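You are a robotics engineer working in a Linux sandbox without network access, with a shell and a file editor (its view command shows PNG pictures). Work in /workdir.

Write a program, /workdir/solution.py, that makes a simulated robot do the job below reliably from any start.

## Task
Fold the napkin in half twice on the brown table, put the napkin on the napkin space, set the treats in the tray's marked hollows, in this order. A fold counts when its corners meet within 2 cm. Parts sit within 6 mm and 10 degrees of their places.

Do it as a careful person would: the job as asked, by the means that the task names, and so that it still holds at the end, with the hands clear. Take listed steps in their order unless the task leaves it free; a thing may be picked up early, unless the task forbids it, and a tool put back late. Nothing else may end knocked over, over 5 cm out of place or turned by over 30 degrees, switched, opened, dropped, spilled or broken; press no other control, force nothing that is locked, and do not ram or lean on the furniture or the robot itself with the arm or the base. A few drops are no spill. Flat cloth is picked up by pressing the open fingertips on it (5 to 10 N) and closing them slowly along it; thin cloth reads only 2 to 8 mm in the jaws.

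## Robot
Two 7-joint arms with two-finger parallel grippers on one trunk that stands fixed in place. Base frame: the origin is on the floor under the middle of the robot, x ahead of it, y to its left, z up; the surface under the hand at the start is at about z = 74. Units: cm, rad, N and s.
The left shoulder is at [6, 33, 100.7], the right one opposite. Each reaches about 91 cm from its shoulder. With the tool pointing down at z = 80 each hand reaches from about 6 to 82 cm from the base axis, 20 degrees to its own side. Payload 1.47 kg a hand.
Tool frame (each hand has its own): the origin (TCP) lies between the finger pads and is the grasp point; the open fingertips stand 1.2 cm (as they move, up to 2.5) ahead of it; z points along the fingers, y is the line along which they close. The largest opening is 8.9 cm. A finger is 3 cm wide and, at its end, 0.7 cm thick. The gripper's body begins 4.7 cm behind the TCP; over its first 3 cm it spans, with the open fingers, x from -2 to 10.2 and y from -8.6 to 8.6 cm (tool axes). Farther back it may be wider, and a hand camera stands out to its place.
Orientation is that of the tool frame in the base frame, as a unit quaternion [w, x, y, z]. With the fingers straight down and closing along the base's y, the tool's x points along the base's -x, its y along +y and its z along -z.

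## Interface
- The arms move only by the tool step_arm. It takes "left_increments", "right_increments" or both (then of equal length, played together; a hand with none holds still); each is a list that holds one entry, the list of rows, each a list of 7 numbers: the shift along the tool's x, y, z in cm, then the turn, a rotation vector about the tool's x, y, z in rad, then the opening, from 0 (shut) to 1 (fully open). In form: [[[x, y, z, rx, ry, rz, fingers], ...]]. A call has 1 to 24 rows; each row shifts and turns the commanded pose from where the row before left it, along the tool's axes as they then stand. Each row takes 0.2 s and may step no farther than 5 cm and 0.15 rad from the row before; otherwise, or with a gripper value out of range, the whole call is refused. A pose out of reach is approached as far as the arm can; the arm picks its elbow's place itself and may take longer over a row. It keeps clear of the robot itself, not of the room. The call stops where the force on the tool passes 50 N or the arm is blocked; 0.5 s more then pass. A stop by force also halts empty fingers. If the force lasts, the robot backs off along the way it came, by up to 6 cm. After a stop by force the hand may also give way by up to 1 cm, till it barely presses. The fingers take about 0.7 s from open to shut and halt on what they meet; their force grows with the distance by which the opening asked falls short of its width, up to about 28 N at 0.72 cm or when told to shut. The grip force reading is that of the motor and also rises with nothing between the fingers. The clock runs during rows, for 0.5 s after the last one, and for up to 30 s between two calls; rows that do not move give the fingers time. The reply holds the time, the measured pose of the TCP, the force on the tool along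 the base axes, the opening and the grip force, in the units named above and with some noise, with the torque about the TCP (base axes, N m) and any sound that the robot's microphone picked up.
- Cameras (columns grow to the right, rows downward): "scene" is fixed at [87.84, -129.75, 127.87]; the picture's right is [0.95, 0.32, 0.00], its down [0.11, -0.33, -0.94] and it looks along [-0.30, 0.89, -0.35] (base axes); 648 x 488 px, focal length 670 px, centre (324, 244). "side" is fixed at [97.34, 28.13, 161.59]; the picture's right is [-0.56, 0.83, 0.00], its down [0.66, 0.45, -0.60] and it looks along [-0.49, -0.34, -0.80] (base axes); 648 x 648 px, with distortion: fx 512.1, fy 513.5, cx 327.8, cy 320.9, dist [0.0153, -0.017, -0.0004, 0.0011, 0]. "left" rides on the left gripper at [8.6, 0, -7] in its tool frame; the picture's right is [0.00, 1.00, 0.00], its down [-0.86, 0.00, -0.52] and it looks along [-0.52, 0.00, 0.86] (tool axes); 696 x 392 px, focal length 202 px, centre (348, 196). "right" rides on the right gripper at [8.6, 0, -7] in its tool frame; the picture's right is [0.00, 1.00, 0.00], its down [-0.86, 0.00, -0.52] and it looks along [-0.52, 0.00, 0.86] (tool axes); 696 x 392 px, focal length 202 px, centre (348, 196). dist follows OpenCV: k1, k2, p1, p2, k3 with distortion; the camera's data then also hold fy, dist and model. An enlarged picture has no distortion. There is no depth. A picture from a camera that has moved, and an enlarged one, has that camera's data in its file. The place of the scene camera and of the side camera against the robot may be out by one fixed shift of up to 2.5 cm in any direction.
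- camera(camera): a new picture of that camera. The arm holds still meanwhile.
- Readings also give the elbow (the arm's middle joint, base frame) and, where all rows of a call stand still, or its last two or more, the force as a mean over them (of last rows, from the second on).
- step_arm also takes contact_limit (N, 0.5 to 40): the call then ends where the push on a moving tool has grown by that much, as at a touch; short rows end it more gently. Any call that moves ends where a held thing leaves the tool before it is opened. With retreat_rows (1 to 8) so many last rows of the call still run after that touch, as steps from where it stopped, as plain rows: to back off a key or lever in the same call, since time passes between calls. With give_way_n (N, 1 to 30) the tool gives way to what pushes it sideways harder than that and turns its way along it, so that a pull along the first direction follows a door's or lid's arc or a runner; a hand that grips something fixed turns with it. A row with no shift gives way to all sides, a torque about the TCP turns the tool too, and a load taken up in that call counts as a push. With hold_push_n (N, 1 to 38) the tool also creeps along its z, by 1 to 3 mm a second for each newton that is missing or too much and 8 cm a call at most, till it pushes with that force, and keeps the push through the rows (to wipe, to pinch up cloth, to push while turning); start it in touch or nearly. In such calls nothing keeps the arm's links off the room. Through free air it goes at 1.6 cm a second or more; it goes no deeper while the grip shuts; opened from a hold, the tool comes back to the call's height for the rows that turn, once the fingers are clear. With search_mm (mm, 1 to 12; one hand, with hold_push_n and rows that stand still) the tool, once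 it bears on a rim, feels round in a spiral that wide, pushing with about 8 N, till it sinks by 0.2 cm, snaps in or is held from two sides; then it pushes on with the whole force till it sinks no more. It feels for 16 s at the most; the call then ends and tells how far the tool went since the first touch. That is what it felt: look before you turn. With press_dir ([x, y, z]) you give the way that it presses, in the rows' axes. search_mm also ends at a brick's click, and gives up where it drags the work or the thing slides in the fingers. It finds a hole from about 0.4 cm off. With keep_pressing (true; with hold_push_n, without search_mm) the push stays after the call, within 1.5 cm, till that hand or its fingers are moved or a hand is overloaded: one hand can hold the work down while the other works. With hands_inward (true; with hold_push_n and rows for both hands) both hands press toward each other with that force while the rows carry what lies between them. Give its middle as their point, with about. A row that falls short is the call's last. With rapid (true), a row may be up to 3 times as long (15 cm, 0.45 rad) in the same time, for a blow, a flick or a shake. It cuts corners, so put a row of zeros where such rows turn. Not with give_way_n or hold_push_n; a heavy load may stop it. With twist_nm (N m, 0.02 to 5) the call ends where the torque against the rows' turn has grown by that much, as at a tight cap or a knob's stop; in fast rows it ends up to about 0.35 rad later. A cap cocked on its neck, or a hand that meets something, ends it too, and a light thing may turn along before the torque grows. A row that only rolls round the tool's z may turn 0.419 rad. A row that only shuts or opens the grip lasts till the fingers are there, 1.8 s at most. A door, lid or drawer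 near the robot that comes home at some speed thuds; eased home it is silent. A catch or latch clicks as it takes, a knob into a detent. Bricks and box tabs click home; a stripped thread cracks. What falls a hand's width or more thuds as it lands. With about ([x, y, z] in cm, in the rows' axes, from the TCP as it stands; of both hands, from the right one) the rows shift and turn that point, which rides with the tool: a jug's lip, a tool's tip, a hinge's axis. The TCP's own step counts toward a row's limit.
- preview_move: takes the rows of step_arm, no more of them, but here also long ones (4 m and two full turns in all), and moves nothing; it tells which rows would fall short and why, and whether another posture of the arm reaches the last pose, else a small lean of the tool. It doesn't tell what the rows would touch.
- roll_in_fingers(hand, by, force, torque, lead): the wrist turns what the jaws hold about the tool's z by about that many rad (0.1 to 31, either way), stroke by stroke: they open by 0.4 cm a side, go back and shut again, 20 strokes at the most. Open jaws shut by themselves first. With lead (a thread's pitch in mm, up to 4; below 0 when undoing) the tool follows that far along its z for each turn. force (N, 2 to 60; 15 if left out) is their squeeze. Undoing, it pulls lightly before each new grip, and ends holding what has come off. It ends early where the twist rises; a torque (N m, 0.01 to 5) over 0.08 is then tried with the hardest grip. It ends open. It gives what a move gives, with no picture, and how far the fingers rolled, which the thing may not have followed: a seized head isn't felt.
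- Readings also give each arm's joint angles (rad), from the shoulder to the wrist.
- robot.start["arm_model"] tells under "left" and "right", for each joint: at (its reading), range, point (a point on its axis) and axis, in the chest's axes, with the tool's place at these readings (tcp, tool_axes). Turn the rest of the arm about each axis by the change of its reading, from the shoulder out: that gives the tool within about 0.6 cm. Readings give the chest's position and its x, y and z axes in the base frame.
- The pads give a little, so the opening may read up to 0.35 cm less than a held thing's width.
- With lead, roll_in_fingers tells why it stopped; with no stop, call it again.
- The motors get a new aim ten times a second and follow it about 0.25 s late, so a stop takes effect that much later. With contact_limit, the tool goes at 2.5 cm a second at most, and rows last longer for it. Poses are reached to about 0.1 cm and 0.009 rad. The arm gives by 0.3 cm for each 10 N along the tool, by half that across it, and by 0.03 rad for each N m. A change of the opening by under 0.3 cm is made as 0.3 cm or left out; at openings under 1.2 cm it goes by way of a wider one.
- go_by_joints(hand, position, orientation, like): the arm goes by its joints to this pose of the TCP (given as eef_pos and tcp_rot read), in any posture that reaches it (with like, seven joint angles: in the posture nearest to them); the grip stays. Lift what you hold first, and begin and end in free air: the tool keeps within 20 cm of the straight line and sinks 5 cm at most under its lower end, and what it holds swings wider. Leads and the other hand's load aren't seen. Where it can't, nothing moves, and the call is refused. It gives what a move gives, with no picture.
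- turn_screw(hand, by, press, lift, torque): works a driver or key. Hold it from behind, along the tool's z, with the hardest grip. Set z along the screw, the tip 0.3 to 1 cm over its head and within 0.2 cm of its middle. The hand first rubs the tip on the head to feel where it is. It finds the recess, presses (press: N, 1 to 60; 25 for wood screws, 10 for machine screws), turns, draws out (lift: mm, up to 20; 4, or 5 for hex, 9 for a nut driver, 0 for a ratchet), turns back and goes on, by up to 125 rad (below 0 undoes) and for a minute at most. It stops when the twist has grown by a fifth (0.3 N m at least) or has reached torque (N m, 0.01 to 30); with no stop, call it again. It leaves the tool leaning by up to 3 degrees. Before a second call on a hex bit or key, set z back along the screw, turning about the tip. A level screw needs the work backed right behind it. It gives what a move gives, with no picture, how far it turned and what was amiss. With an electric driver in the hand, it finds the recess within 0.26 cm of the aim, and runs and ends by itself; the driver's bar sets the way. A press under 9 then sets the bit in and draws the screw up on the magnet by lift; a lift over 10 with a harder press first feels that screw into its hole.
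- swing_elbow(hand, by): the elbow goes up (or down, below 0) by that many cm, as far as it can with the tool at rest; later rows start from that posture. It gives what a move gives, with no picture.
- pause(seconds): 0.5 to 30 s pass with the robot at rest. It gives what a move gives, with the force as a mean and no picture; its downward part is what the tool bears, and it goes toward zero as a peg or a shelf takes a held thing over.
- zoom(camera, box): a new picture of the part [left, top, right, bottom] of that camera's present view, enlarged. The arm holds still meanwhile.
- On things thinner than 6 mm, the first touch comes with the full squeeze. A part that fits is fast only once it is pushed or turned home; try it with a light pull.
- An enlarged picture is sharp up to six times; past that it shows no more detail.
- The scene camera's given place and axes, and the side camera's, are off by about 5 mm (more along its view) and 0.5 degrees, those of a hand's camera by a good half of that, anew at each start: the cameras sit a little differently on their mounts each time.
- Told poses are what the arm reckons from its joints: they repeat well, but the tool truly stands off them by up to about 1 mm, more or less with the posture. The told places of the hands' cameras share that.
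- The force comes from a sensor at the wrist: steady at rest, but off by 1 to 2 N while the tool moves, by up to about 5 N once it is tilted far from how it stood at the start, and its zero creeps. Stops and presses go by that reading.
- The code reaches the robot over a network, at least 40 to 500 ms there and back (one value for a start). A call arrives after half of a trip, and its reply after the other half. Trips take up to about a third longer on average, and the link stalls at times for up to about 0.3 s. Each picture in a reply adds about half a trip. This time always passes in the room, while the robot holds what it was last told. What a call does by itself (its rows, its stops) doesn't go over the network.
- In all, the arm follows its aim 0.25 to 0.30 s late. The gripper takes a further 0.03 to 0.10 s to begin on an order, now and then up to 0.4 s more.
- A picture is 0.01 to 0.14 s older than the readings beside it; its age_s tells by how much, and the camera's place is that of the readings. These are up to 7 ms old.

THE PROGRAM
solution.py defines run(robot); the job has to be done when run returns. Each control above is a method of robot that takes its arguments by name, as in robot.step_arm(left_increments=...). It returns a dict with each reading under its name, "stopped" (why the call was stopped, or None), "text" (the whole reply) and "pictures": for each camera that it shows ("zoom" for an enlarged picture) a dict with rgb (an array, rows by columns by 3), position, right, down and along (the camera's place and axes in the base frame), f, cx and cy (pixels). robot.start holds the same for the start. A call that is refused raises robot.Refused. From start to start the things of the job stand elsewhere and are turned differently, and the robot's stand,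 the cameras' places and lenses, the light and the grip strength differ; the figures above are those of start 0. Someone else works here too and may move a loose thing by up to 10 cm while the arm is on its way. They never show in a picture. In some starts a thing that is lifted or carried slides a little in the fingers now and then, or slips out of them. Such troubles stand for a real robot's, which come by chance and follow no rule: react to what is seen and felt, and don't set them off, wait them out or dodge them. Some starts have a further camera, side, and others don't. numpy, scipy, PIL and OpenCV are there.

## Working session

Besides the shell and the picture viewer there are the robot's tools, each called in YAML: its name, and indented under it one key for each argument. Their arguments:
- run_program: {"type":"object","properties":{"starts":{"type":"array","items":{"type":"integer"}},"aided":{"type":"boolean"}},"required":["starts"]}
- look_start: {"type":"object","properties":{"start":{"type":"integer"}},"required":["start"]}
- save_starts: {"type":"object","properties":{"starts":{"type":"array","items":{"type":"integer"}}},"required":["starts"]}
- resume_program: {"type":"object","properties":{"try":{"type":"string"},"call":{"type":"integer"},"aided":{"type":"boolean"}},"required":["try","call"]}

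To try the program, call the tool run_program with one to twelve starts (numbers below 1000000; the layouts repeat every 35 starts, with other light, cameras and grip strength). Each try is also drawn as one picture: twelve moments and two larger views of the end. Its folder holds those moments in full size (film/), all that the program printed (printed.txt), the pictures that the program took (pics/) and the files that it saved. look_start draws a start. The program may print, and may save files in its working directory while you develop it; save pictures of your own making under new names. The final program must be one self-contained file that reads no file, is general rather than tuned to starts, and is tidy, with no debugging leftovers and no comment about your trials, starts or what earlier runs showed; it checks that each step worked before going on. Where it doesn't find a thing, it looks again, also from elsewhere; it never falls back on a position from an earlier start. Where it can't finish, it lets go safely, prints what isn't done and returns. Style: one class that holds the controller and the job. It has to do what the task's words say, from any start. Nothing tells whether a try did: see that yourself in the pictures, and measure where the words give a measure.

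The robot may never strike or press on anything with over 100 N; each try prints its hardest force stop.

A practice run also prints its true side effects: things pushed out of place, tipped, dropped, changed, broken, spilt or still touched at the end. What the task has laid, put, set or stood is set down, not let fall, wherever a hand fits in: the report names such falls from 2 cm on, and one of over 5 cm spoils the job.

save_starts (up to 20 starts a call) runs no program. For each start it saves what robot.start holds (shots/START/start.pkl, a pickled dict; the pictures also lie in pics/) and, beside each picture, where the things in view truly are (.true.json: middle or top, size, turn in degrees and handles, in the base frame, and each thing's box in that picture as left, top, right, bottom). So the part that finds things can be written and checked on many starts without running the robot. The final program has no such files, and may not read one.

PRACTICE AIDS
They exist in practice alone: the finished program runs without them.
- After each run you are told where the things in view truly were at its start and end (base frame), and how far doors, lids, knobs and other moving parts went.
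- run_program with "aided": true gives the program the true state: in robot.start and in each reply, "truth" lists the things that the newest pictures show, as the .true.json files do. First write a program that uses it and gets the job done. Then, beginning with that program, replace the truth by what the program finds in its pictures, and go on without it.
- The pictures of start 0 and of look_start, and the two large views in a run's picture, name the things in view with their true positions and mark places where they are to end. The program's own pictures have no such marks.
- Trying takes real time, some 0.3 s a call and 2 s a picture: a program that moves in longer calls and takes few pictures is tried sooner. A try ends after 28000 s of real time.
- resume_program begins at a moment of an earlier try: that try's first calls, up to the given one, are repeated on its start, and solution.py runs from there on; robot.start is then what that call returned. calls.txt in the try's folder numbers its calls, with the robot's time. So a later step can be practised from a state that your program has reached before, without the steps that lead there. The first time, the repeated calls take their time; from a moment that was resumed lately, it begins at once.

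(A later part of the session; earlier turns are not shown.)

```bash
cd /workdir && cat src/b_motion.py src/g_cloth.py
```

```text
class TreatTrayJob:
    def __init__(self, robot):
        self.robot = robot
        self.now = robot.start
        self.chest = np.array(robot.start['chest position'], float)
        self.opening = {h: min(FULL_OPENING, robot.start[h + '_grip_width']) for h in HANDS}
        self.mount = {h: np.zeros(6) for h in HANDS}
        self.tray = None  # middle, bearing
        self.napkin = None  # middle, bearing, size; its creases lie ahead and to the right
        self.bounds = None  # lowest and highest corner of the area that is known to be table
        self.treats, self.seated = {}, set()

    # ---------------------------------------------------------------- arms

    def call(self, control, **arguments):
        reply = getattr(self.robot, control)(**arguments)
        if 'left_eef_pos' in reply:
            self.now = reply
        return reply

    def pose(self, hand):
        w, x, y, z = self.now[hand + '_tcp_rot']
        return np.array(self.now[hand + '_eef_pos'], float), Rotation.from_quat([x, y, z, w]).as_matrix()

    def width(self, hand):
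        return self.now[hand + '_grip_width']

    def shoulder(self, hand):
        return self.chest + self.robot.start['arm_model'][hand]['point'][0]

    def outward(self, hand, point):
        return bearing(point - self.shoulder(hand))

    def spare_reach(self, hand, position, axes):
        """Length left in the arm at this pose, below zero when it is out of reach."""
        span = position - 24.7 * axes[:, 2] - self.shoulder(hand)
        along = span @ axes[:, 2]
        return 64.9 - np.hypot(along, np.sqrt(span @ span - along ** 2) - 7.6)

    def strain(self, hand, position, axes):
        """By how much a pose is too far from the shoulder, or too near to it or to the rest of the robot."""
        wrist = position - 24.7 * axes[:, 2]
        own, other = (apart(wrist, self.shoulder(h)) for h in sorted(HANDS, key=lambda h: h != hand))
        return max(1 - self.spare_reach(hand, position, axes), (27 - own) / 4, (22 - other) / 4,
                   (self.chest[0] + 17 - wrist[0]) / 4 * (abs(wrist[1]) < 33), 0)

    def posture(self, hand, position, axes):
        """Joint angles for a pose, with the elbow up and the wrist far from its limits."""
        model = self.robot.start['arm_model'][hand]
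        points, directions = np.array(model['point']) + self.chest, np.array(model['axis'], float)
        low, high = np.array(model['range']).T
        angles = REST_POSTURE.copy()
        for step in range(80):
            rotation, shift, joints = np.eye(3), np.zeros(3), []
            for point, axis, change in zip(points, directions, angles - model['at']):
                joints.append((rotation @ point + shift, rotation @ axis))
                local = turn(axis, np.degrees(change))
                shift, rotation = shift + rotation @ (point - local @ point), rotation @ local
            tcp = rotation @ (self.chest + model['tcp']) + shift
            twist = Rotation.from_matrix(axes @ np.array(model['tool_axes']) @ rotation.T).as_rotvec()
            error = np.r_[(position - tcp) / 30, twist]
            if step >= 40 and np.linalg.norm(error) < 2e-3:
                break
            jacobian = np.array([np.r_[np.cross(a, tcp - p) / 30, a] for p, a in joints]).T
            inverse = jacobian.T @ np.linalg.inv(jacobian @ jacobian.T + 1e-3 * np.eye(6))
            change = inverse @ error
            if step < 40:
                change += 0.3 * (np.eye(7) - inverse @ jacobian) @ (REST_POSTURE - angles)
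            angles = np.clip(angles + change / max(1, np.abs(change).max() / 0.4), low + 0.08, high - 0.08)
        return angles

    def follow(self, waypoints, step=4.0, **options):
        """Move through waypoints {hand: (position, axes, opening or None)}; True if the last was reached."""
        last = {h: self.pose(h) for h in waypoints[0]}
        rows = {h: [] for h in last}
        for waypoint in waypoints:
            twists = {h: Rotation.from_matrix(last[h][1].T @ waypoint[h][1]).as_rotvec() for h in last}
            count = int(np.ceil(max(max(np.linalg.norm(waypoint[h][0] - last[h][0]) / step,
                                        np.linalg.norm(twists[h]) / 0.14, 0.5) for h in last)))
            for hand, (position, axes, opening) in waypoint.items():
                if opening is not None:
                    self.opening[hand] = opening
                shift, frame = (position - last[hand][0]) / count, last[hand][1]
                for _ in range(count):
                    row = np.r_[frame.T @ shift, twists[hand] / count, self.opening[hand] / FULL_OPENING]
                    rows[hand].append(row.tolist())
                    frame = frame @ Rotation.from_rotvec(twists[hand] / count).as_matrix()
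                last[hand] = position, axes
        for first in range(0, len(rows[hand]), 24):
            increments = {h + '_increments': [rows[h][first:first + 24]] for h in rows}
            if self.call('step_arm', **increments, **options)['stopped']:
                return False
        return all(self.is_at(h, *last[h]) for h in last)

    def is_at(self, hand, position, axes):
        here, frame = self.pose(hand)
        return np.linalg.norm(here - position) < 0.6 and Rotation.from_matrix(frame.T @ axes).magnitude() < 0.05

    def move(self, hand, position, axes=None, opening=None, **options):
        axes = self.pose(hand)[1] if axes is None else axes
        return self.follow([{hand: (position, axes, opening)}], **options)

    def travel(self, hand, position, axes, opening=None):
        """Bring an empty hand to a pose in free air, in a good posture."""
        here, frame = self.pose(hand)
        if here[2] < TABLE + 19:
            self.move(hand, at(here, TABLE + 20))
        high = at(position, max(position[2], TABLE + 20))
        x, y, z, w = Rotation.from_matrix(axes).as_quat().tolist()
        try:
            self.call('go_by_joints', hand=hand, position=high.tolist(), orientation=[w, x, y, z],
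                      like=self.posture(hand, high, axes).tolist())
        except self.robot.Refused:
            self.move(hand, high, axes)
        if opening is None and self.is_at(hand, position, axes):
            return True
        return self.follow([{hand: (high, axes, opening)}, {hand: (position, axes, None)}])

    def park(self, hand):
        side = 1 if hand == 'left' else -1
        self.travel(hand, self.shoulder(hand) + [36, 14 * side, 10], pointing_down(20 * side), FULL_OPENING)

    # ---------------------------------------------------------------- napkin

    def see_napkin(self):
        """Look where the napkin lies, and that it lies as neatly as it should; gives its middle and bearing."""
        near, angle, size = self.napkin
        for farther, swing in (0, 0), (10, 40), (16, -40):
            view = self.look('right', near, 0.4 * size[0] + 12 + farther, 0.5 * size[0] + 24 + farther, swing)
            found = self.find_napkin(view, size, near, 12, angle + np.arange(-30, 31, 2.))
            self.note('stray', found and self.stray_cloth(view, *found, size))
            if found and (size == OPEN or self.stray_cloth(view, *found, size) < 3):
                self.napkin = *found, size
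                self.note_treats(view, found[0])
                return found
        raise Failed('I do not see the napkin lie flat with its corners together')

    def hindrance(self, waypoints, patches, things):
        """How badly these poses, and these patches (middle, bearing, size) of cloth, fit the arms and the things."""
        total = sum(max(0, 1.3 - outside(things, *patch).min(initial=99)) for patch in patches)
        for waypoint in waypoints:
            for hand, (position, axes, _) in waypoint.items():
                total += 2 * self.strain(hand, position, axes) + max(0, 2 - clearance(position, axes, 5, things))
        return total

    def plan_fold(self, fold, middle, toward):
        """The (end, direction, lean) that suits this fold and the step after it best."""
        hold, things, (low, high) = fold.hold, self.things(), self.bounds
        size = hold.length + hold.drag + hold.tail + 5, fold.size[1] + 1.5

        def plan(values):
            return at(values, TABLE), values[2], np.clip(values[3], 0, fold.lean)

        def cost(values):
            end, direction, lean = plan(values)
            steps = laying(hold, middle, toward, end, direction, lean)[::2]
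            poses = [on_crease(hold, *step) for step in steps + leaving(*steps[-1])[-2:]]
            laid, bed = (end - distance * heading(direction) for distance in (fold.behind, size[0] / 2 - 3))
            rim = placed(rectangle(*size), bed, direction)
            if fold.result == STRIP:
                poses += [on_crease(SECOND_FOLD.hold, laid + z * UP, direction + 90) for z in (0, 14)]
            else:
                poses += [scooping(laid, direction, 9, 4, rise) for rise in (0, 12)]
                rim = np.r_[rim, [laid + 11.5 * heading(direction)]]
            patches = [(tip, turned, (7, size[1])) for tip, turned, _ in steps[1:4]] + [(bed, direction, size)] * 4
            overhang = max(0, low[0] - rim[:, 0].min(), (rim[:, :2] - high).max())
            unusual = ((direction - fold.direction) / 20) ** 2 + ((values[3] - fold.lean) / 22) ** 2
            return self.hindrance(poses, patches, things) + 4 * overhang + unusual + apart(end, HANDY) / 30

        fits, spread = [], np.r_[np.zeros((1, 4)), np.diag([-6, 8, 12, -8])]
        for place, share in (HANDY, 1), (middle[:2], 0.4):
            first = np.array([*place, fold.direction, share * fold.lean])
            fits.append(optimize.minimize(cost, first, method='Nelder-Mead',
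                                          options=dict(initial_simplex=first + spread, xatol=0.3, fatol=0.03)))
        best = min(fits, key=lambda fit: fit.fun)
        self.note('plan', best.fun, best.x, best.nfev)
        return plan(best.x)

    def reaching(self, hold, *step):
        """Waypoint on a crease, with the right hand leant outward as far as its reach needs."""
        for more in range(0, 15, 2):
            waypoint = on_crease(hold._replace(splay=dict(hold.splay, right=hold.splay['right'] + more)), *step)
            if self.spare_reach('right', *waypoint['right'][:2]) > 0.9:
                break
        return waypoint

    def aim(self, fold, hands):
        """Hover over the fold line and give each hand's pose on it as its own camera sees it, or None."""
        hold, (middle, toward, _) = fold.hold, self.napkin
        hover = self.reaching(hold._replace(half=max(hold.half, 11)), middle + 13 * UP, toward, 0, fold.opening)
        if not all([self.travel(hand, *hover[hand]) for hand in hands]):
            return None
        poses = {}
        for hand in hands:
            mark = placed((0, fold.marks[hand]), middle, toward)
            view = self.shoot(hand, mark, 18)
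            whole, seen = self.find_napkin(view, fold.size, middle, 11, [toward]), self.crossing(view, mark, toward, 2.2)
            self.note('mark', hand, None if seen is None else (seen, seen - mark))
            if seen is None or whole and abs((whole[0] - middle) @ heading(toward)) > 3:
                return None
            along, across = (seen - mark) @ np.c_[heading(toward), heading(toward + 90)]
            offset = np.add(fold.offsets[hand], (along, np.clip(across, -0.7, 0.7)))
            poses[hand] = self.reaching(hold, placed(offset, middle, toward), toward)[hand]
        return poses

    def pinch(self, poses, opening):
        """Press the open fingertips on the cloth and close them slowly along it."""
        sunk = tip_ahead(0) - tip_ahead(opening) - 0.9
        self.follow([{hand: (position + sunk * axes[:, 2] + z * UP, axes, opening)
                      for hand, (position, axes, _) in poses.items()} for z in (5, 0)])
        for _ in range(4):
            count = int(max(self.width(hand) for hand in poses) / 0.8) + 3
            shares = np.r_[np.ones(3), np.linspace(1, 0, count + 1), 0, 0]
            rows = {hand + '_increments': [[[0] * 6 + [share * min(self.width(hand) / FULL_OPENING, 1)] for share in shares]]
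                    for hand in poses}
            if not self.call('step_arm', hold_push_n=7, **rows)['stopped']:
                break
        self.opening.update(dict.fromkeys(poses, 0.))
        self.note('pinch', [(hand, self.width(hand)) for hand in poses])

    def take_up(self, fold):
        """Pinch the fold line with both hands; a hand that misses a layer aims afresh and tries again."""
        missed = HANDS
        for attempt in range(3):
            if not (poses := self.aim(fold, missed)):
                break
            self.pinch(poses, min(fold.opening + 0.4 * attempt, FULL_OPENING))
            missed = [hand for hand in HANDS if not fold.least <= self.width(hand) < 1]
            if not missed:
                return True
            self.open_hands(missed)
        if holding := [hand for hand in HANDS if hand not in missed]:
            self.open_hands(holding)
        return False

    def open_hands(self, hands):
        poses = {hand: self.pose(hand) for hand in hands}
        self.follow([{hand: (position + z * UP, axes, opening) for hand, (position, axes) in poses.items()}
                     for z, opening in ((0.3, 1.5), (0.3, 3), (0.3, 4.5), (6, 4.5))])

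    def lead(self, hold, steps):
        """Take held cloth through these steps, going on after a stop for as long as it stays in the jaws."""
        route = [self.reaching(hold, *step) for step in steps]
        for _ in range(3):
            if self.follow(route, step=2.2) or min(self.width(hand) for hand in hold.splay) < 0.05:
                break
            here = self.pose('right')[0]
            route = route[np.argmin([np.linalg.norm(waypoint['right'][0] - here) for waypoint in route]):]

    def lay(self, hold, steps):
        self.lead(hold, steps[:10])
        self.lead(hold, steps[10:])
        self.follow([self.reaching(hold, *step) for step in leaving(*steps[-1])])

    def fold(self, fold):
        """Lift the napkin by its middle line, so that it hangs double, and lay it down again."""
        for _ in range(4):
            middle, toward = self.napkin[:2]
            end, direction, lean = self.plan_fold(fold, middle, toward)
            if self.take_up(fold):
                left, right = (position + tip_ahead(0) * axes[:, 2] for position, axes in map(self.pose, HANDS))
                hold = fold.hold._replace(half=apart(left, right) / 2)
                self.lay(hold, laying(hold, (left + right) / 2, toward, end, direction, lean))
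                self.napkin = end - fold.behind * heading(direction), direction + fold.quarter, fold.result
            self.park('left')
            self.see_napkin()
            if self.napkin[2] == fold.result:
                return
        raise Failed('I cannot get hold of the napkin')

    def plan_transfer(self, start, toward):
        """Steps that take the hanging napkin to its space, along the side of the tray that suits best."""
        space, treats, plans = at(placed(NAPKIN_SPACE, *self.tray), TRAY_FLOOR), self.obstacles(), []
        for direction in 135 + wrap(self.tray[1] - 135, 180), 135 + wrap(self.tray[1] - 45, 180):
            end = placed((4.6, -0.55), space, direction)
            path = laying(CARRYING, start, toward, end, direction, 25)[1:8]
            under = np.min([outside(treats, tip, turned, (8, 18)) for tip, turned, _ in path], axis=0) < 1
            height = treats[under, 2].max(initial=TRAY_TOP) + CARRYING.length + 2.5
            steps = laying(CARRYING, start, toward, end, direction, 25, height)
            cost = self.hindrance([on_crease(CARRYING, *step) for step in steps[::2]], [(*steps[9][:2], (7, 17))], treats)
            plans.append((cost + abs(direction - toward) / 200, steps))
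        self.note('transfer', [(cost, steps[-1][1], steps[0][0][2]) for cost, steps in plans])
        return min(plans, key=lambda plan: plan[0])[1]

    def scoop(self, depth):
        """Slide one finger under the second crease and shut the other on it; True if all layers are in the jaws."""
        middle, toward = self.napkin[:2]
        if not self.travel('right', *scooping(middle, toward, 9, 4, 12)['right']):
            return False
        self.follow([scooping(middle, toward, 9, 4, rise) for rise in (4, 0)])
        self.follow([scooping(middle, toward, 8 - depth, opening) for opening in (*np.linspace(4, 0, 9), 0, 0)], step=0.7)
        self.note('scoop', self.width('right'))
        if self.width('right') > 0.175:
            return True
        self.follow([scooping(middle, toward, 8 - depth, opening) for opening in (1, 2, 3)]
                    + [scooping(middle, toward, 10, 3, rise) for rise in (0.5, 10)], step=2)
        return False

    def move_napkin(self):
        """Put the folded napkin on its space."""
        for attempt in range(4):
            self.view_tray()
            middle, toward = self.see_napkin()
            depth = 3.2 + 0.4 * attempt
            if self.scoop(depth):
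                break
        else:
            raise Failed('I cannot get hold of the folded napkin')
        steps = self.plan_transfer(placed((-2, 0), middle, toward), toward)
        self.lead(CARRYING, [(middle + 8 * UP, toward, 0), steps[0]])
        self.lay(CARRYING, steps)
        self.napkin = at(placed(NAPKIN_SPACE, *self.tray), TRAY_FLOOR + 0.2), steps[-1][1], SQUARE
        self.see_napkin()
```

```bash
cd /workdir && cat src/c_camera.py src/d_napkin_vision.py src/f_survey.py src/i_job.py
```

```text
    # ------------------------------------------------------------- cameras

    def projection(self, picture, mount=None):
        """3 x 4 camera matrix of a hand's picture, with the camera's mounting error taken out."""
        mount = self.mount[picture['hand']] if mount is None else mount
        told = np.array([picture['right'], picture['down'], picture['along']])
        axes = Rotation.from_rotvec(mount[3:]).as_matrix() @ told
        lens = np.array([[picture['f'], 0, picture['cx'] - 0.5], [0, picture['f'], picture['cy'] - 0.5], [0, 0, 1]])
        return lens @ np.c_[axes, -axes @ (picture['position'] + told.T @ mount[:3])]

    def pixels(self, picture, points, mount=None):
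        matrix = self.projection(picture, mount)
        seen = np.asarray(points) @ matrix[:, :3].T + matrix[:, 3]
        return seen[..., :2] / seen[..., 2:]

    def on_plane(self, picture, pixels, z):
        matrix = self.projection(picture)
        inverse = np.linalg.inv(matrix[:, :3])
        eye = -inverse @ matrix[:, 3]
        pixels = np.asarray(pixels, float)
        rays = np.concatenate([pixels, np.ones_like(pixels[..., :1])], axis=-1) @ inverse.T
        return eye + rays * (z - eye[2]) / rays[..., 2:]

    def shoot(self, hand, target, radius):
        """Enlarged picture of a ball of this radius round the target, from where the hand is."""
        position, axes = self.pose(hand)
        corners = target + radius * np.array([heading(a) for a in range(0, 360, 30)])
        x, y, z = ((corners - position) @ axes - CAMERA_IN_TOOL).T
        depth = np.maximum(0.856 * z - 0.517 * x, 1)
        lens = self.robot.start['pictures'][hand]
        size = np.array(lens['rgb'].shape[1::-1])
        seen = lens['f'] * np.c_[y, -0.856 * x - 0.517 * z] / depth[:, None] + [lens['cx'], lens['cy']]
        low, high = np.clip(seen.min(0), 0, size), np.clip(seen.max(0), 0, size)
        extent = size * np.clip(np.max((high - low) / size), 1 / 6, 1)
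        low = np.clip((low + high - extent) / 2, 0, size - extent)
        reply = self.call('zoom', camera=hand, box=np.r_[low, low + extent].round().astype(int).tolist())
        return dict(reply['pictures']['zoom'], hand=hand)

    def viewpoint(self, hand, target, distance, swing=0.):
        """Pose from which the camera sees the target; swing turns the camera round from the far side."""
        out = self.outward(hand, target)
        overhead = leaning(out + swing + 180, 14) @ pointing_down(out + swing)
        for lean in range(0, 50, 4):
            axes = leaning(out + 180, lean) @ overhead
            position = target - axes @ (distance * CLEAR_RAY + CAMERA_IN_TOOL)
            if self.spare_reach(hand, position, axes) > 2:
                break
        return position, axes

    def look(self, hand, target, radius, distance, swing=0.):
        self.travel(hand, *self.viewpoint(hand, target, distance, swing))
        return self.shoot(hand, target, radius)

    def sample(self, picture, points, blur=0.):
        """Colours at a 2-D array of places, smoothed over about blur cm; NaN outside the picture."""
        image = picture['rgb'].astype(np.float32)
        sigma = blur * picture['f'] / np.linalg.norm(points.reshape(-1, 3).mean(0) - picture['position'])
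        if sigma > 0.3:
            image = cv2.GaussianBlur(image, (0, 0), sigma)
        return cv2.remap(image, self.pixels(picture, points).astype(np.float32), None, cv2.INTER_LINEAR,
                         borderValue=(np.nan,) * 3)

    def top_view(self, picture, centre, angle, half, scale):
        """The picture laid flat on the centre's level: rows run along the bearing, columns to its left."""
        along, across = (np.arange(-round(h * scale), round(h * scale) + 1) / scale for h in half)
        places = centre + along[:, None, None] * heading(angle) + across[None, :, None] * heading(angle + 90)
        return self.sample(picture, places, 0.4 / scale), places

    # ------------------------------------------------------ seeing the napkin

    def find_napkin(self, picture, size, near, radius, angles):
        """Middle and bearing of the napkin's top layer of this size, on the level of near, or None."""
        along, across = (np.arange(-side / 2 - 1, side / 2 + 1.1, 0.4) for side in size)
        template = plaid(along - (NAPKIN - size[0]) / 2, across + (NAPKIN - size[1]) / 2)
        template[np.abs(along) > size[0] / 2] = template[:, np.abs(across) > size[1] / 2] = 0.2
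        fits = []
        for angle in angles:
            view, places = self.top_view(picture, near, angle, np.divide(size, 2) + 1 + radius, 2.5)
            score, index = best_match(redness(view), template)
            fits.append((score, place_of(places, index), angle))
        score, middle, angle = max(fits, key=lambda fit: fit[0])
        self.note('napkin', size, score, middle, angle)
        return (middle, angle) if score > 0.5 else None

    def stray_cloth(self, picture, middle, angle, size):
        """Area of the red cloth that shows more than a fold's tolerance outside the top layer."""
        view, places = self.top_view(picture, middle, angle, np.divide(size, 2) + 3, 5)
        red, beyond = redness(view), outside(places, middle, angle, size)
        limit = (np.nanpercentile(red[beyond < 0], 75) + np.nanmedian(red[beyond > 2])) / 2
        return np.sum(red[beyond > 2] > limit) / 25

    def crossing(self, picture, near, angle, slack=1.3):
        """The crossing of two bands that lies near a place, on that place's level, or None."""
        steps = np.arange(-2, 2.01, 0.1)
        view, places = self.top_view(picture, near, angle, (2 + slack,) * 2, 10)
        score, index = best_match(redness(view), plaid(steps, steps))
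        found = place_of(places, index)
        whole = not np.isnan(view[tuple(slice(max(0, round(i) - 18), round(i) + 19) for i in index)]).any()
        return found if score > 0.7 and whole and np.abs(index / 10 - 2 - slack).max() < slack - 0.05 else None

    def calibrate(self, hand, pictures, middle, angle):
        """Find how a hand's camera truly sits on its mount, from several views of the plaid."""
        grid = np.array([middle + PITCH * (i * heading(angle) + k * heading(angle + 90))
                         for i in range(-2, 3) for k in range(-2, 3)])
        sightings = []
        for picture in pictures:
            found = [self.crossing(picture, place, angle) for place in grid]
            seen = [n for n, place in enumerate(found) if place is not None]
            if len(seen) >= 6:
                sightings.append((picture, seen, self.pixels(picture, [found[n] for n in seen])))

        def residuals(values):
            mount, offsets = values[:6] * MOUNT_ERROR, values[6:].reshape(-1, 3)
            parts = [values[:6], (offsets / [20, 20, 0.05]).ravel()]
            for picture, seen, pixels in sightings:
                weight = np.linalg.norm(picture['position'] - middle) / picture['f'] / 0.03
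                parts.append((self.pixels(picture, (grid + offsets)[seen], mount) - pixels).ravel() * weight)
            return np.concatenate(parts)

        fit = optimize.least_squares(residuals, np.zeros(6 + grid.size), method='lm')
        fit = optimize.least_squares(residuals, fit.x, loss='soft_l1', x_scale='jac', max_nfev=30)
        if len(sightings) < 3 or np.median(np.abs(fit.fun)) > 2 or np.abs(fit.x[:6]).max() > 5:
            return False
        self.mount[hand] = fit.x[:6] * MOUNT_ERROR
        return True

    # ---------------------------------------------------------- looking round

    def survey(self):
        """Find the napkin, the tray and the treats, and calibrate both hand cameras on the napkin."""
        self.park('right')
        for x, y in (52, 22), (45, 40), (62, 5), (45, -5):
            left_view = self.look('left', np.array([x, y, TABLE]), 30, 56)
            napkin = self.find_napkin(left_view, OPEN, np.array([x, y, TABLE]), 28, range(135, 225, 2))
            if napkin:
                break
        else:
            raise Failed('I cannot find the napkin')
        for hand in HANDS:
            if hand == 'right':
                self.park('left')
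            for attempt in range(3):
                middle, angle = napkin
                sideways = heading(self.outward(hand, middle) + 90)
                views = []
                for shift, distance, swing in (-7, 42, -90), (0, 30, 0), (7, 42, 90), (-8, 48, 20):
                    self.travel(hand, *self.viewpoint(hand, middle + shift * sideways, distance + 2 * attempt, swing))
                    views.append(self.shoot(hand, middle, 19))
                if self.calibrate(hand, views, middle, angle):
                    break
                view = self.look(hand, middle, 30, 50)
                napkin = self.find_napkin(view, OPEN, middle, 15, range(135, 225, 2)) or napkin
        for x, y in (52, -25), (45, -45), (45, -5), (65, -25):
            right_view = self.look('right', np.array([x, y, TABLE]), 30, 56)
            if self.find_tray(right_view, (x, y), 32):
                break
        else:
            raise Failed('I cannot find the tray')
        self.napkin = *napkin, OPEN
        self.note_treats(right_view, (x + 10, y))
        self.refresh(list(TREATS))
        things = np.r_[placed(rectangle(*OPEN), *napkin), self.things()]
        self.bounds = things[:, :2].min(0), things[:, :2].max(0)

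    def view_tray(self, along=0., distance=44):
        """Look at the tray afresh, aiming this far along it from its middle; gives the picture."""
        for farther, swing in (0, 0), (10, 40), (14, -40):
            target = placed((along, 0), *self.tray)
            view = self.look('right', target, 0.6 * (distance + farther), distance + farther, swing)
            if self.find_tray(view, self.tray[0], 12 + farther):
                return view
        raise Failed('I cannot find the tray any more')

    def hollow(self, name, z):
        return at(placed(TREATS[name].hollow, *self.tray), z)

    def obstacles(self, but=None):
        return np.concatenate([np.zeros((0, 3))] + [surface(name, *place) for name, place in self.treats.items()
                                                    if name != but])


    def things(self):
        return np.r_[self.obstacles(), placed(rectangle(*TRAY_SIZE)[::3], *self.tray)]


    # ------------------------------------------------------------------- job

    def withdraw(self, hand):
        """Set down whatever a hand still holds, and take it clear of the table."""
        if 0.05 < self.width(hand) and self.opening[hand] < self.width(hand) and self.now[hand + '_finger_force'] > 1.5:
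            self.move(hand, at(self.pose(hand)[0], TABLE + 3), step=0.5, contact_limit=5)
            self.set_opening(hand, np.linspace(self.width(hand), min(self.width(hand) + 3, FULL_OPENING), 5))
        self.park(hand)

    def work(self):
        steps = {'look round': self.survey,
                 'fold the napkin in half': lambda: self.fold(FIRST_FOLD),
                 'fold it in half again': lambda: self.fold(SECOND_FOLD),
                 'put it on the napkin space': self.move_napkin,
                 'set the treats in their hollows': self.set_treats}
        for number, step in enumerate(steps.values()):
            try:
                step()
            except (Failed, self.robot.Refused) as trouble:
                print(f"{trouble}. Not done: {'; '.join(list(steps)[number:])}.")
                break
        else:
            print('The napkin lies folded on its space and all treats sit in their hollows.')
        for hand in HANDS:
            self.withdraw(hand)

    def note(self, *a):
        pass


def run(robot):
    TreatTrayJob(robot).work()
```

```bash
cd /workdir && cat exp/devbase.py exp/quick.py exp/varA.py exp/full.py stats.py cl.py mont.py
```

```text
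import pickle,time,traceback,os,re
np.set_printoptions(precision=2,suppress=True,linewidth=200,legacy='1.25')
def fmt(x):
    if isinstance(x,(float,np.floating)): return '%.2f'%x
    if isinstance(x,(tuple,list)): return '('+' '.join(map(fmt,x))+')'
    return str(x).replace('\n',' | ')
TN=dict(milk='small milk bottle',pie='mince pie',orange='small orange',apple='small apple',carrot='carrot',tray='wooden treat tray',napkin='napkin')
class Dev(TreatTrayJob):
    def __init__(s,robot):
        super().__init__(robot); s.T={}; s.t0=time.time(); s.sheet=[]; s.start_no=int(re.search(r'start(\d+)',os.getcwd()).group(1)); s.eat(robot.start); s.n=0
    def eat(s,r):
        for t in r.get('truth') or []:
            k={v:k for k,v in TN.items()}.get(t['name'])
            if k: s.T[k]=t
    def note(s,*a):
        with open('log.txt','a') as f: print('%d|%.0f'%(s.n,s.now['time_s']),*map(fmt,a),file=f)
    def call(s,c,**k):
        s.n+=1
        try: r=super().call(c,**k)
        except s.robot.Refused as e: s.note('REFUSED',c,str(e)[:200]); raise
        s.eat(r)
        if r.get('stopped') and 'contact_limit' not in k: s.note('STOPPED',c,r['stopped'],r['text'][:200])
        if c=='zoom' and k['camera'] in HANDS:
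            with open('cams.txt','a') as f: print(s.n,k['camera'],*s.mount[k['camera']],file=f)
        return r
    def follow(s,w,*a,**k):
        ok=super().follow(w,*a,**k)
        if not ok and not s.now['stopped']: s.note('SHORT',{h:(s.pose(h)[0]-w[-1][h][0]).round(1) for h in w[-1]},s.now['text'][:200])
        return ok
    def snapshot(s,tag,c,rad=24,cam='scene'):
        P=s.robot.start['pictures'][cam]; H,W=P['rgb'].shape[:2]
        v=np.array(c,float)-P['position']; z=v@P['along']; u=P['cx']+P['f']*(v@P['right'])/z; w=P['cy']+P['f']*(v@P['down'])/z
        a=P['f']*rad/z; b=a*.75
        r=s.call('zoom',camera=cam,box=[int(np.clip(u-a,0,W-20)),int(np.clip(w-b,0,H-20)),int(np.clip(u+a,20,W)),int(np.clip(w+b,20,H))])
        im=cv2.resize(r['pictures']['zoom']['rgb'][...,::-1],(400,300),interpolation=cv2.INTER_AREA)
        cv2.putText(im,tag,(4,16),0,.55,(255,255,0),2); s.sheet.append(im)
        ims=s.sheet+[im*0]*(-len(s.sheet)%4)
        cv2.imwrite('sheet.png',np.vstack([np.hstack(ims[i:i+4]) for i in range(0,len(ims),4)]))
    def report_treats(s):
        out=[]
        if 'tray' not in s.T: return ''
        for n in TREATS:
            t=s.T[n]; h=placed(TREATS[n].hollow,np.array(s.T['tray']['centre']),s.tray[1])
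            out.append('%s %.2f z%.1f t%s'%(n[:3],apart(t['centre'],h),t['centre'][2],t['tilt']))
        return ' '.join(out)
def guarded(f):
    def run(robot):
        j=Dev(robot)
        try: f(j)
        except Exception as e:
            j.note(traceback.format_exc()); print('EXC',repr(e)[:100])
    return run
class Dev(Dev):
    def cloth(s,tag,rad=16,c=None):
        m,a,size=s.napkin; s.snapshot(tag,m if c is None else c,rad)
        t=s.T.get('napkin')
        if not t: return
        c=np.array(t['own_corners']); B=np.c_[heading(a),heading(a+90),UP]; k=(c-m)@B
        if size==STRIP: s.gap=max(np.linalg.norm(c[0]-c[3]),np.linalg.norm(c[1]-c[2]))
        else: s.gap=max(np.linalg.norm(p-q) for p in c for q in c)
        s.note('CLOTH',tag,'gap',s.gap,'along',k[:,0].round(1),'across',k[:,1].round(1),'z',c[:,2],'top',t['top_z'],'open',t['lies_open'],'ctr',((np.array(t['centre'])-m)@B).round(1),'at',m,a)
        s.gaps=getattr(s,'gaps',[])+['%s %.1f'%(tag,s.gap)]
    def see_napkin(s):
        before=s.napkin
        try: return super().see_napkin()
        finally:
            s.note('expected-off',(s.napkin[0]-before[0])@np.c_[heading(before[1]),heading(before[1]+90)],s.napkin[1]-before[1])
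            s.cloth({OPEN:'open',STRIP:'strip',SQUARE:'square' if s.napkin[0][2]<74.5 else 'tray'}[s.napkin[2]],20 if s.napkin[2]!=SQUARE else 13)
    def lead(s,hold,steps):
        super().lead(hold,steps); s.note('led',[s.width(h) for h in hold.splay],'real %.0f'%(time.time()-s.t0))
        if len(steps)==10:
            s.snapshot('hang',steps[-1][0]-7*UP,18); t=s.T.get('napkin'); a=steps[-1][1]
            if t: s.note('HANG',((np.array(t['own_corners'])-steps[-1][0])@np.c_[heading(a),heading(a+90),UP]).T.round(1).tolist())
    def pinch(s,poses,opening):
        super().pinch(poses,opening); s.ws=getattr(s,'ws',[])+[s.width(h) for h in poses]
class Dev(Dev):
    """cloth steps on the truth, for experiments"""
    shift1={'left':0,'right':0}; shift2={'left':(0,0),'right':(0,0)}
    def setup(s):
        TreatTrayJob.park(s,'left'); TreatTrayJob.park(s,'right')
        T=s.T; tr=T['tray']; s.tray=(at(tr['centre'],TRAY_TOP),tr['yaw'])
        for k in TREATS:
            if k in T: s.treats[k]=(at(T[k]['centre'],TABLE+TREATS[k].level),T[k]['yaw'])
        c=np.array(T['napkin']['own_corners']); a=180+wrap(bearing(c[3]+c[2]-c[0]-c[1]),90); s.napkin=(at(c.mean(0),TABLE),a,OPEN)
        th=np.r_[placed(rectangle(*OPEN),*s.napkin[:2]),s.things()]; s.bounds=th[:,:2].min(0),th[:,:2].max(0)
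    def corners(s,c=None):
        s.snapshot('',s.napkin[0] if c is None else c,18); return np.array(s.T['napkin']['own_corners'])
    def view_tray(s): pass
    def see_napkin(s):
        m,a,size=s.napkin; c=s.corners()
        if size==STRIP: a+=wrap(bearing(c[2]-c[3])-a); m=at(placed((.1,-7.85),(c[2]+c[3])/2,a),m[2])
        if size==SQUARE: m=at(placed((1,-.65),np.array(s.T['napkin']['centre']),a),m[2])
        s.napkin=m,a,size; snap=s.snapshot; s.snapshot=lambda *a:0
        s.cloth({OPEN:'open',STRIP:'strip',SQUARE:'square' if m[2]<74.5 else 'tray'}[size]); s.snapshot=snap
        return m,a
    def park(s,h):
        if s.napkin[2]==SQUARE: super().park(h)
    def aim(s,fold,hands):
        hold,(middle,toward,_)=fold.hold,s.napkin
        hover=s.reaching(hold._replace(half=max(hold.half,11)),middle+13*UP,toward,0,fold.opening)
        if len(hands)==1: return super().aim(fold,hands)
        if fold.size==STRIP:
            s.follow([{h:(s.pose(h)[0]+6*UP+(8 if h=='left' else -8)*heading(90),s.pose(h)[1],None) for h in HANDS}])
        for h in HANDS: s.travel(h,*hover[h])
        return {h:s.reaching(hold,placed(np.add(fold.offsets[h],s.shift2[h] if fold.size==STRIP else (s.shift1[h],0)),middle,toward),toward)[h] for h in HANDS}
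    def offs(s,tag,tip,a):
        c=s.corners(tip-6*heading(a)); k=(c-at(tip,74))@np.c_[heading(a),heading(a+90),UP]
        s.note('OFF',tag,'gap',max(np.linalg.norm(p-q) for p in c for q in c),'along',k[:,0].round(1),'across',k[:,1].round(1),'z',k[:,2].round(1))
class Dev(Dev):
    side=0
    def scoop(s,depth):
        m,a,z=s.napkin; s.napkin=placed((0,s.side),m,a),a,z
        return super().scoop(depth)
    def plan_transfer(s,start,toward):
        st=super().plan_transfer(start,toward); return [(p+s.side*heading(d+90),d,l) for p,d,l in st]
@guarded
def run(j):
    k=j.start_no//35%4; inn=(0,-.9)[k%2]; j.side=(0,2.5)[k//2]; j.note('VAR',inn,j.side)
    j.shift2={'left':(0,0),'right':(0,inn)}
    j.setup(); j.fold(FIRST_FOLD); j.fold(SECOND_FOLD); j.move_napkin(); print(inn,j.side,*j.gaps)
class Dev(Dev):
    def landed(s,tag):
        t=s.T.get('napkin')
        if t: s.note('landed',tag,(np.array(t['centre'])-placed(NAPKIN_SPACE,*s.tray))@np.c_[heading(s.napkin[1]),heading(s.napkin[1]+90)],wrap(s.napkin[1]-s.tray[1],90),'top',t['top_z'])
    def move_napkin(s):
        super().move_napkin(); s.landed('laid')
        m,a,_=s.napkin
        def pose(x,y,z,op=FULL_OPENING,side=a-90): return {'right':(at(placed((x,y),m,a),TRAY_FLOOR+z+tip_ahead(op)),pointing_down(side),op)}
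        s.travel('right',*pose(0,0,10)['right'])
        route=[]
        for x,y in (1.5,6.3),(-1.5,6.3),(1.5,-6.3),(-1.5,-6.3): route+=[pose(x,y,4),pose(x,y,.45),pose(x,y,.45),pose(x,y,4)]
        s.follow(route,step=2)
        s.see_napkin(); s.landed('patted')
        m,a,_=s.napkin
        err=at(placed(NAPKIN_SPACE,*s.tray)-placed((-1,.7),m,a),0); s.note('err',err@np.c_[heading(a),heading(a+90)])
        s.travel('right',*pose(0,0,10)['right']); s.follow([pose(0,0,3),pose(0,0,.5)],step=2)
        R=s.pose('right')[1]
        if np.linalg.norm(err)<.5: err=err/np.linalg.norm(err)*.5
        rows=[[0]*6+[1]]*4+[[*(R.T@err/5),0,0,0,1]]*5+[[0]*6+[1]]*2
        s.call('step_arm',right_increments=[rows],hold_push_n=6); s.note('nudge',err@np.c_[heading(a),heading(a+90)],s.now['right_ft_force'])
        s.move('right',s.pose('right')[0]+6*UP)
        s.see_napkin(); s.landed('nudged')
@guarded
def run(j):
    try: j.work()
    finally: print(*getattr(j,'gaps',[]),j.report_treats(),'real %.0f'%(time.time()-j.t0))
import sys,glob,re,numpy as np
np.set_printoptions(precision=2,suppress=True,linewidth=200,sign=' ',floatmode='fixed')
def rows(pre):
    out=[]
    for r in sorted(glob.glob(f'runs/{pre}_start*'),key=lambda x:int(x.split('start')[1])):
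        d={'s':int(r.split('start')[1])}
        for l in open(r+'/log.txt'):
            m=re.search(r'CLOTH (\w+) gap (\S+) along \[(.*?)\] across \[(.*?)\]',l)
            if m and m[1] not in d: d[m[1]]=np.array([m[3].split(),m[4].split()],float); d[m[1]+'_gap']=float(m[2])
            m=re.search(r'VAR (.*)',l)
            if m: d['var']=m[1]
        out.append(d)
    return out
if __name__=='__main__':
  for pre in sys.argv[1:]:
    R=rows(pre)
    for var in sorted({d.get('var','') for d in R}):
      print('==',pre,var)
      for k in 'strip','square','tray':
        D=[d for d in R if k in d and d[k+'_gap']<3.2 and d.get('var','')==var]
        if not D: continue
        X=np.array([d[k] for d in D])
        if k=='strip': X=np.stack([X[:,:,0]-X[:,:,3],X[:,:,1]-X[:,:,2]],-1)
        else: X=X-X.mean(2,keepdims=True)
        print('%-6s n%d'%(k,len(D)),'along',X[:,0].mean(0),'sd',X[:,0].std(0),'across',X[:,1].mean(0),'sd',X[:,1].std(0),'gaps',*['%.1f'%d[k+'_gap'] for d in R if k in d and d.get('var','')==var])
import sys,glob,re
# cl.py PRE [pattern]: compact cloth log
pat=sys.argv[2] if len(sys.argv)>2 else 'CLOTH|pinch|scoop|plan|STOP|SHORT|REFUSED|landed|Error|Failed'
for r in sorted(glob.glob(f'runs/{sys.argv[1]}_start*'),key=lambda x:int(x.split('start')[1])):
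    s=int(r.split('start')[1]); print('==',s,s%35); last=''
    for l in open(r+'/log.txt'):
        if re.search(pat,l):
            l=re.sub(r'\s+',' ',re.sub(r'^\d+\|\d+ ','',l)); l=re.sub(r' z \[.*?\]','',l).split(' at [')[0].split('time_s')[0].replace('CLOTH ','').replace('array','')
            if l[:14]!=last[:14] or 'pinch' in l: print('  ',l[:190])
            last=l
import sys,glob,cv2,numpy as np,re
pre=sys.argv[1]; sel=list(map(int,sys.argv[2].split(','))); sc=float(sys.argv[3]) if len(sys.argv)>3 else 1; per=int(sys.argv[4]) if len(sys.argv)>4 else 1
rows=[]
for r in sorted(glob.glob(f'runs/{pre}_start*'),key=lambda x:int(x.split('start')[1])):
    if len(sys.argv)>5 and r.split('start')[1] not in sys.argv[5].split(','): continue
    im=cv2.imread(r+'/sheet.png')
    if im is None: continue
    cells=[im[y:y+300,x:x+400] for y in range(0,im.shape[0],300) for x in range(0,1600,400)]
    cells=[c for c in cells if c.any()]
    row=np.hstack([cells[i] if -len(cells)<=i<len(cells) else cells[0]*0 for i in sel]); cv2.putText(row,r.split('start')[1],(4,290),0,.9,(0,255,255),2); rows.append(row)
rows+=[rows[0]*0]*(-len(rows)%per)
M=np.vstack([np.hstack(rows[i:i+per]) for i in range(0,len(rows),per)])
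cv2.imwrite('v/m.png',cv2.resize(M,None,fx=sc,fy=sc,interpolation=cv2.INTER_AREA))
```

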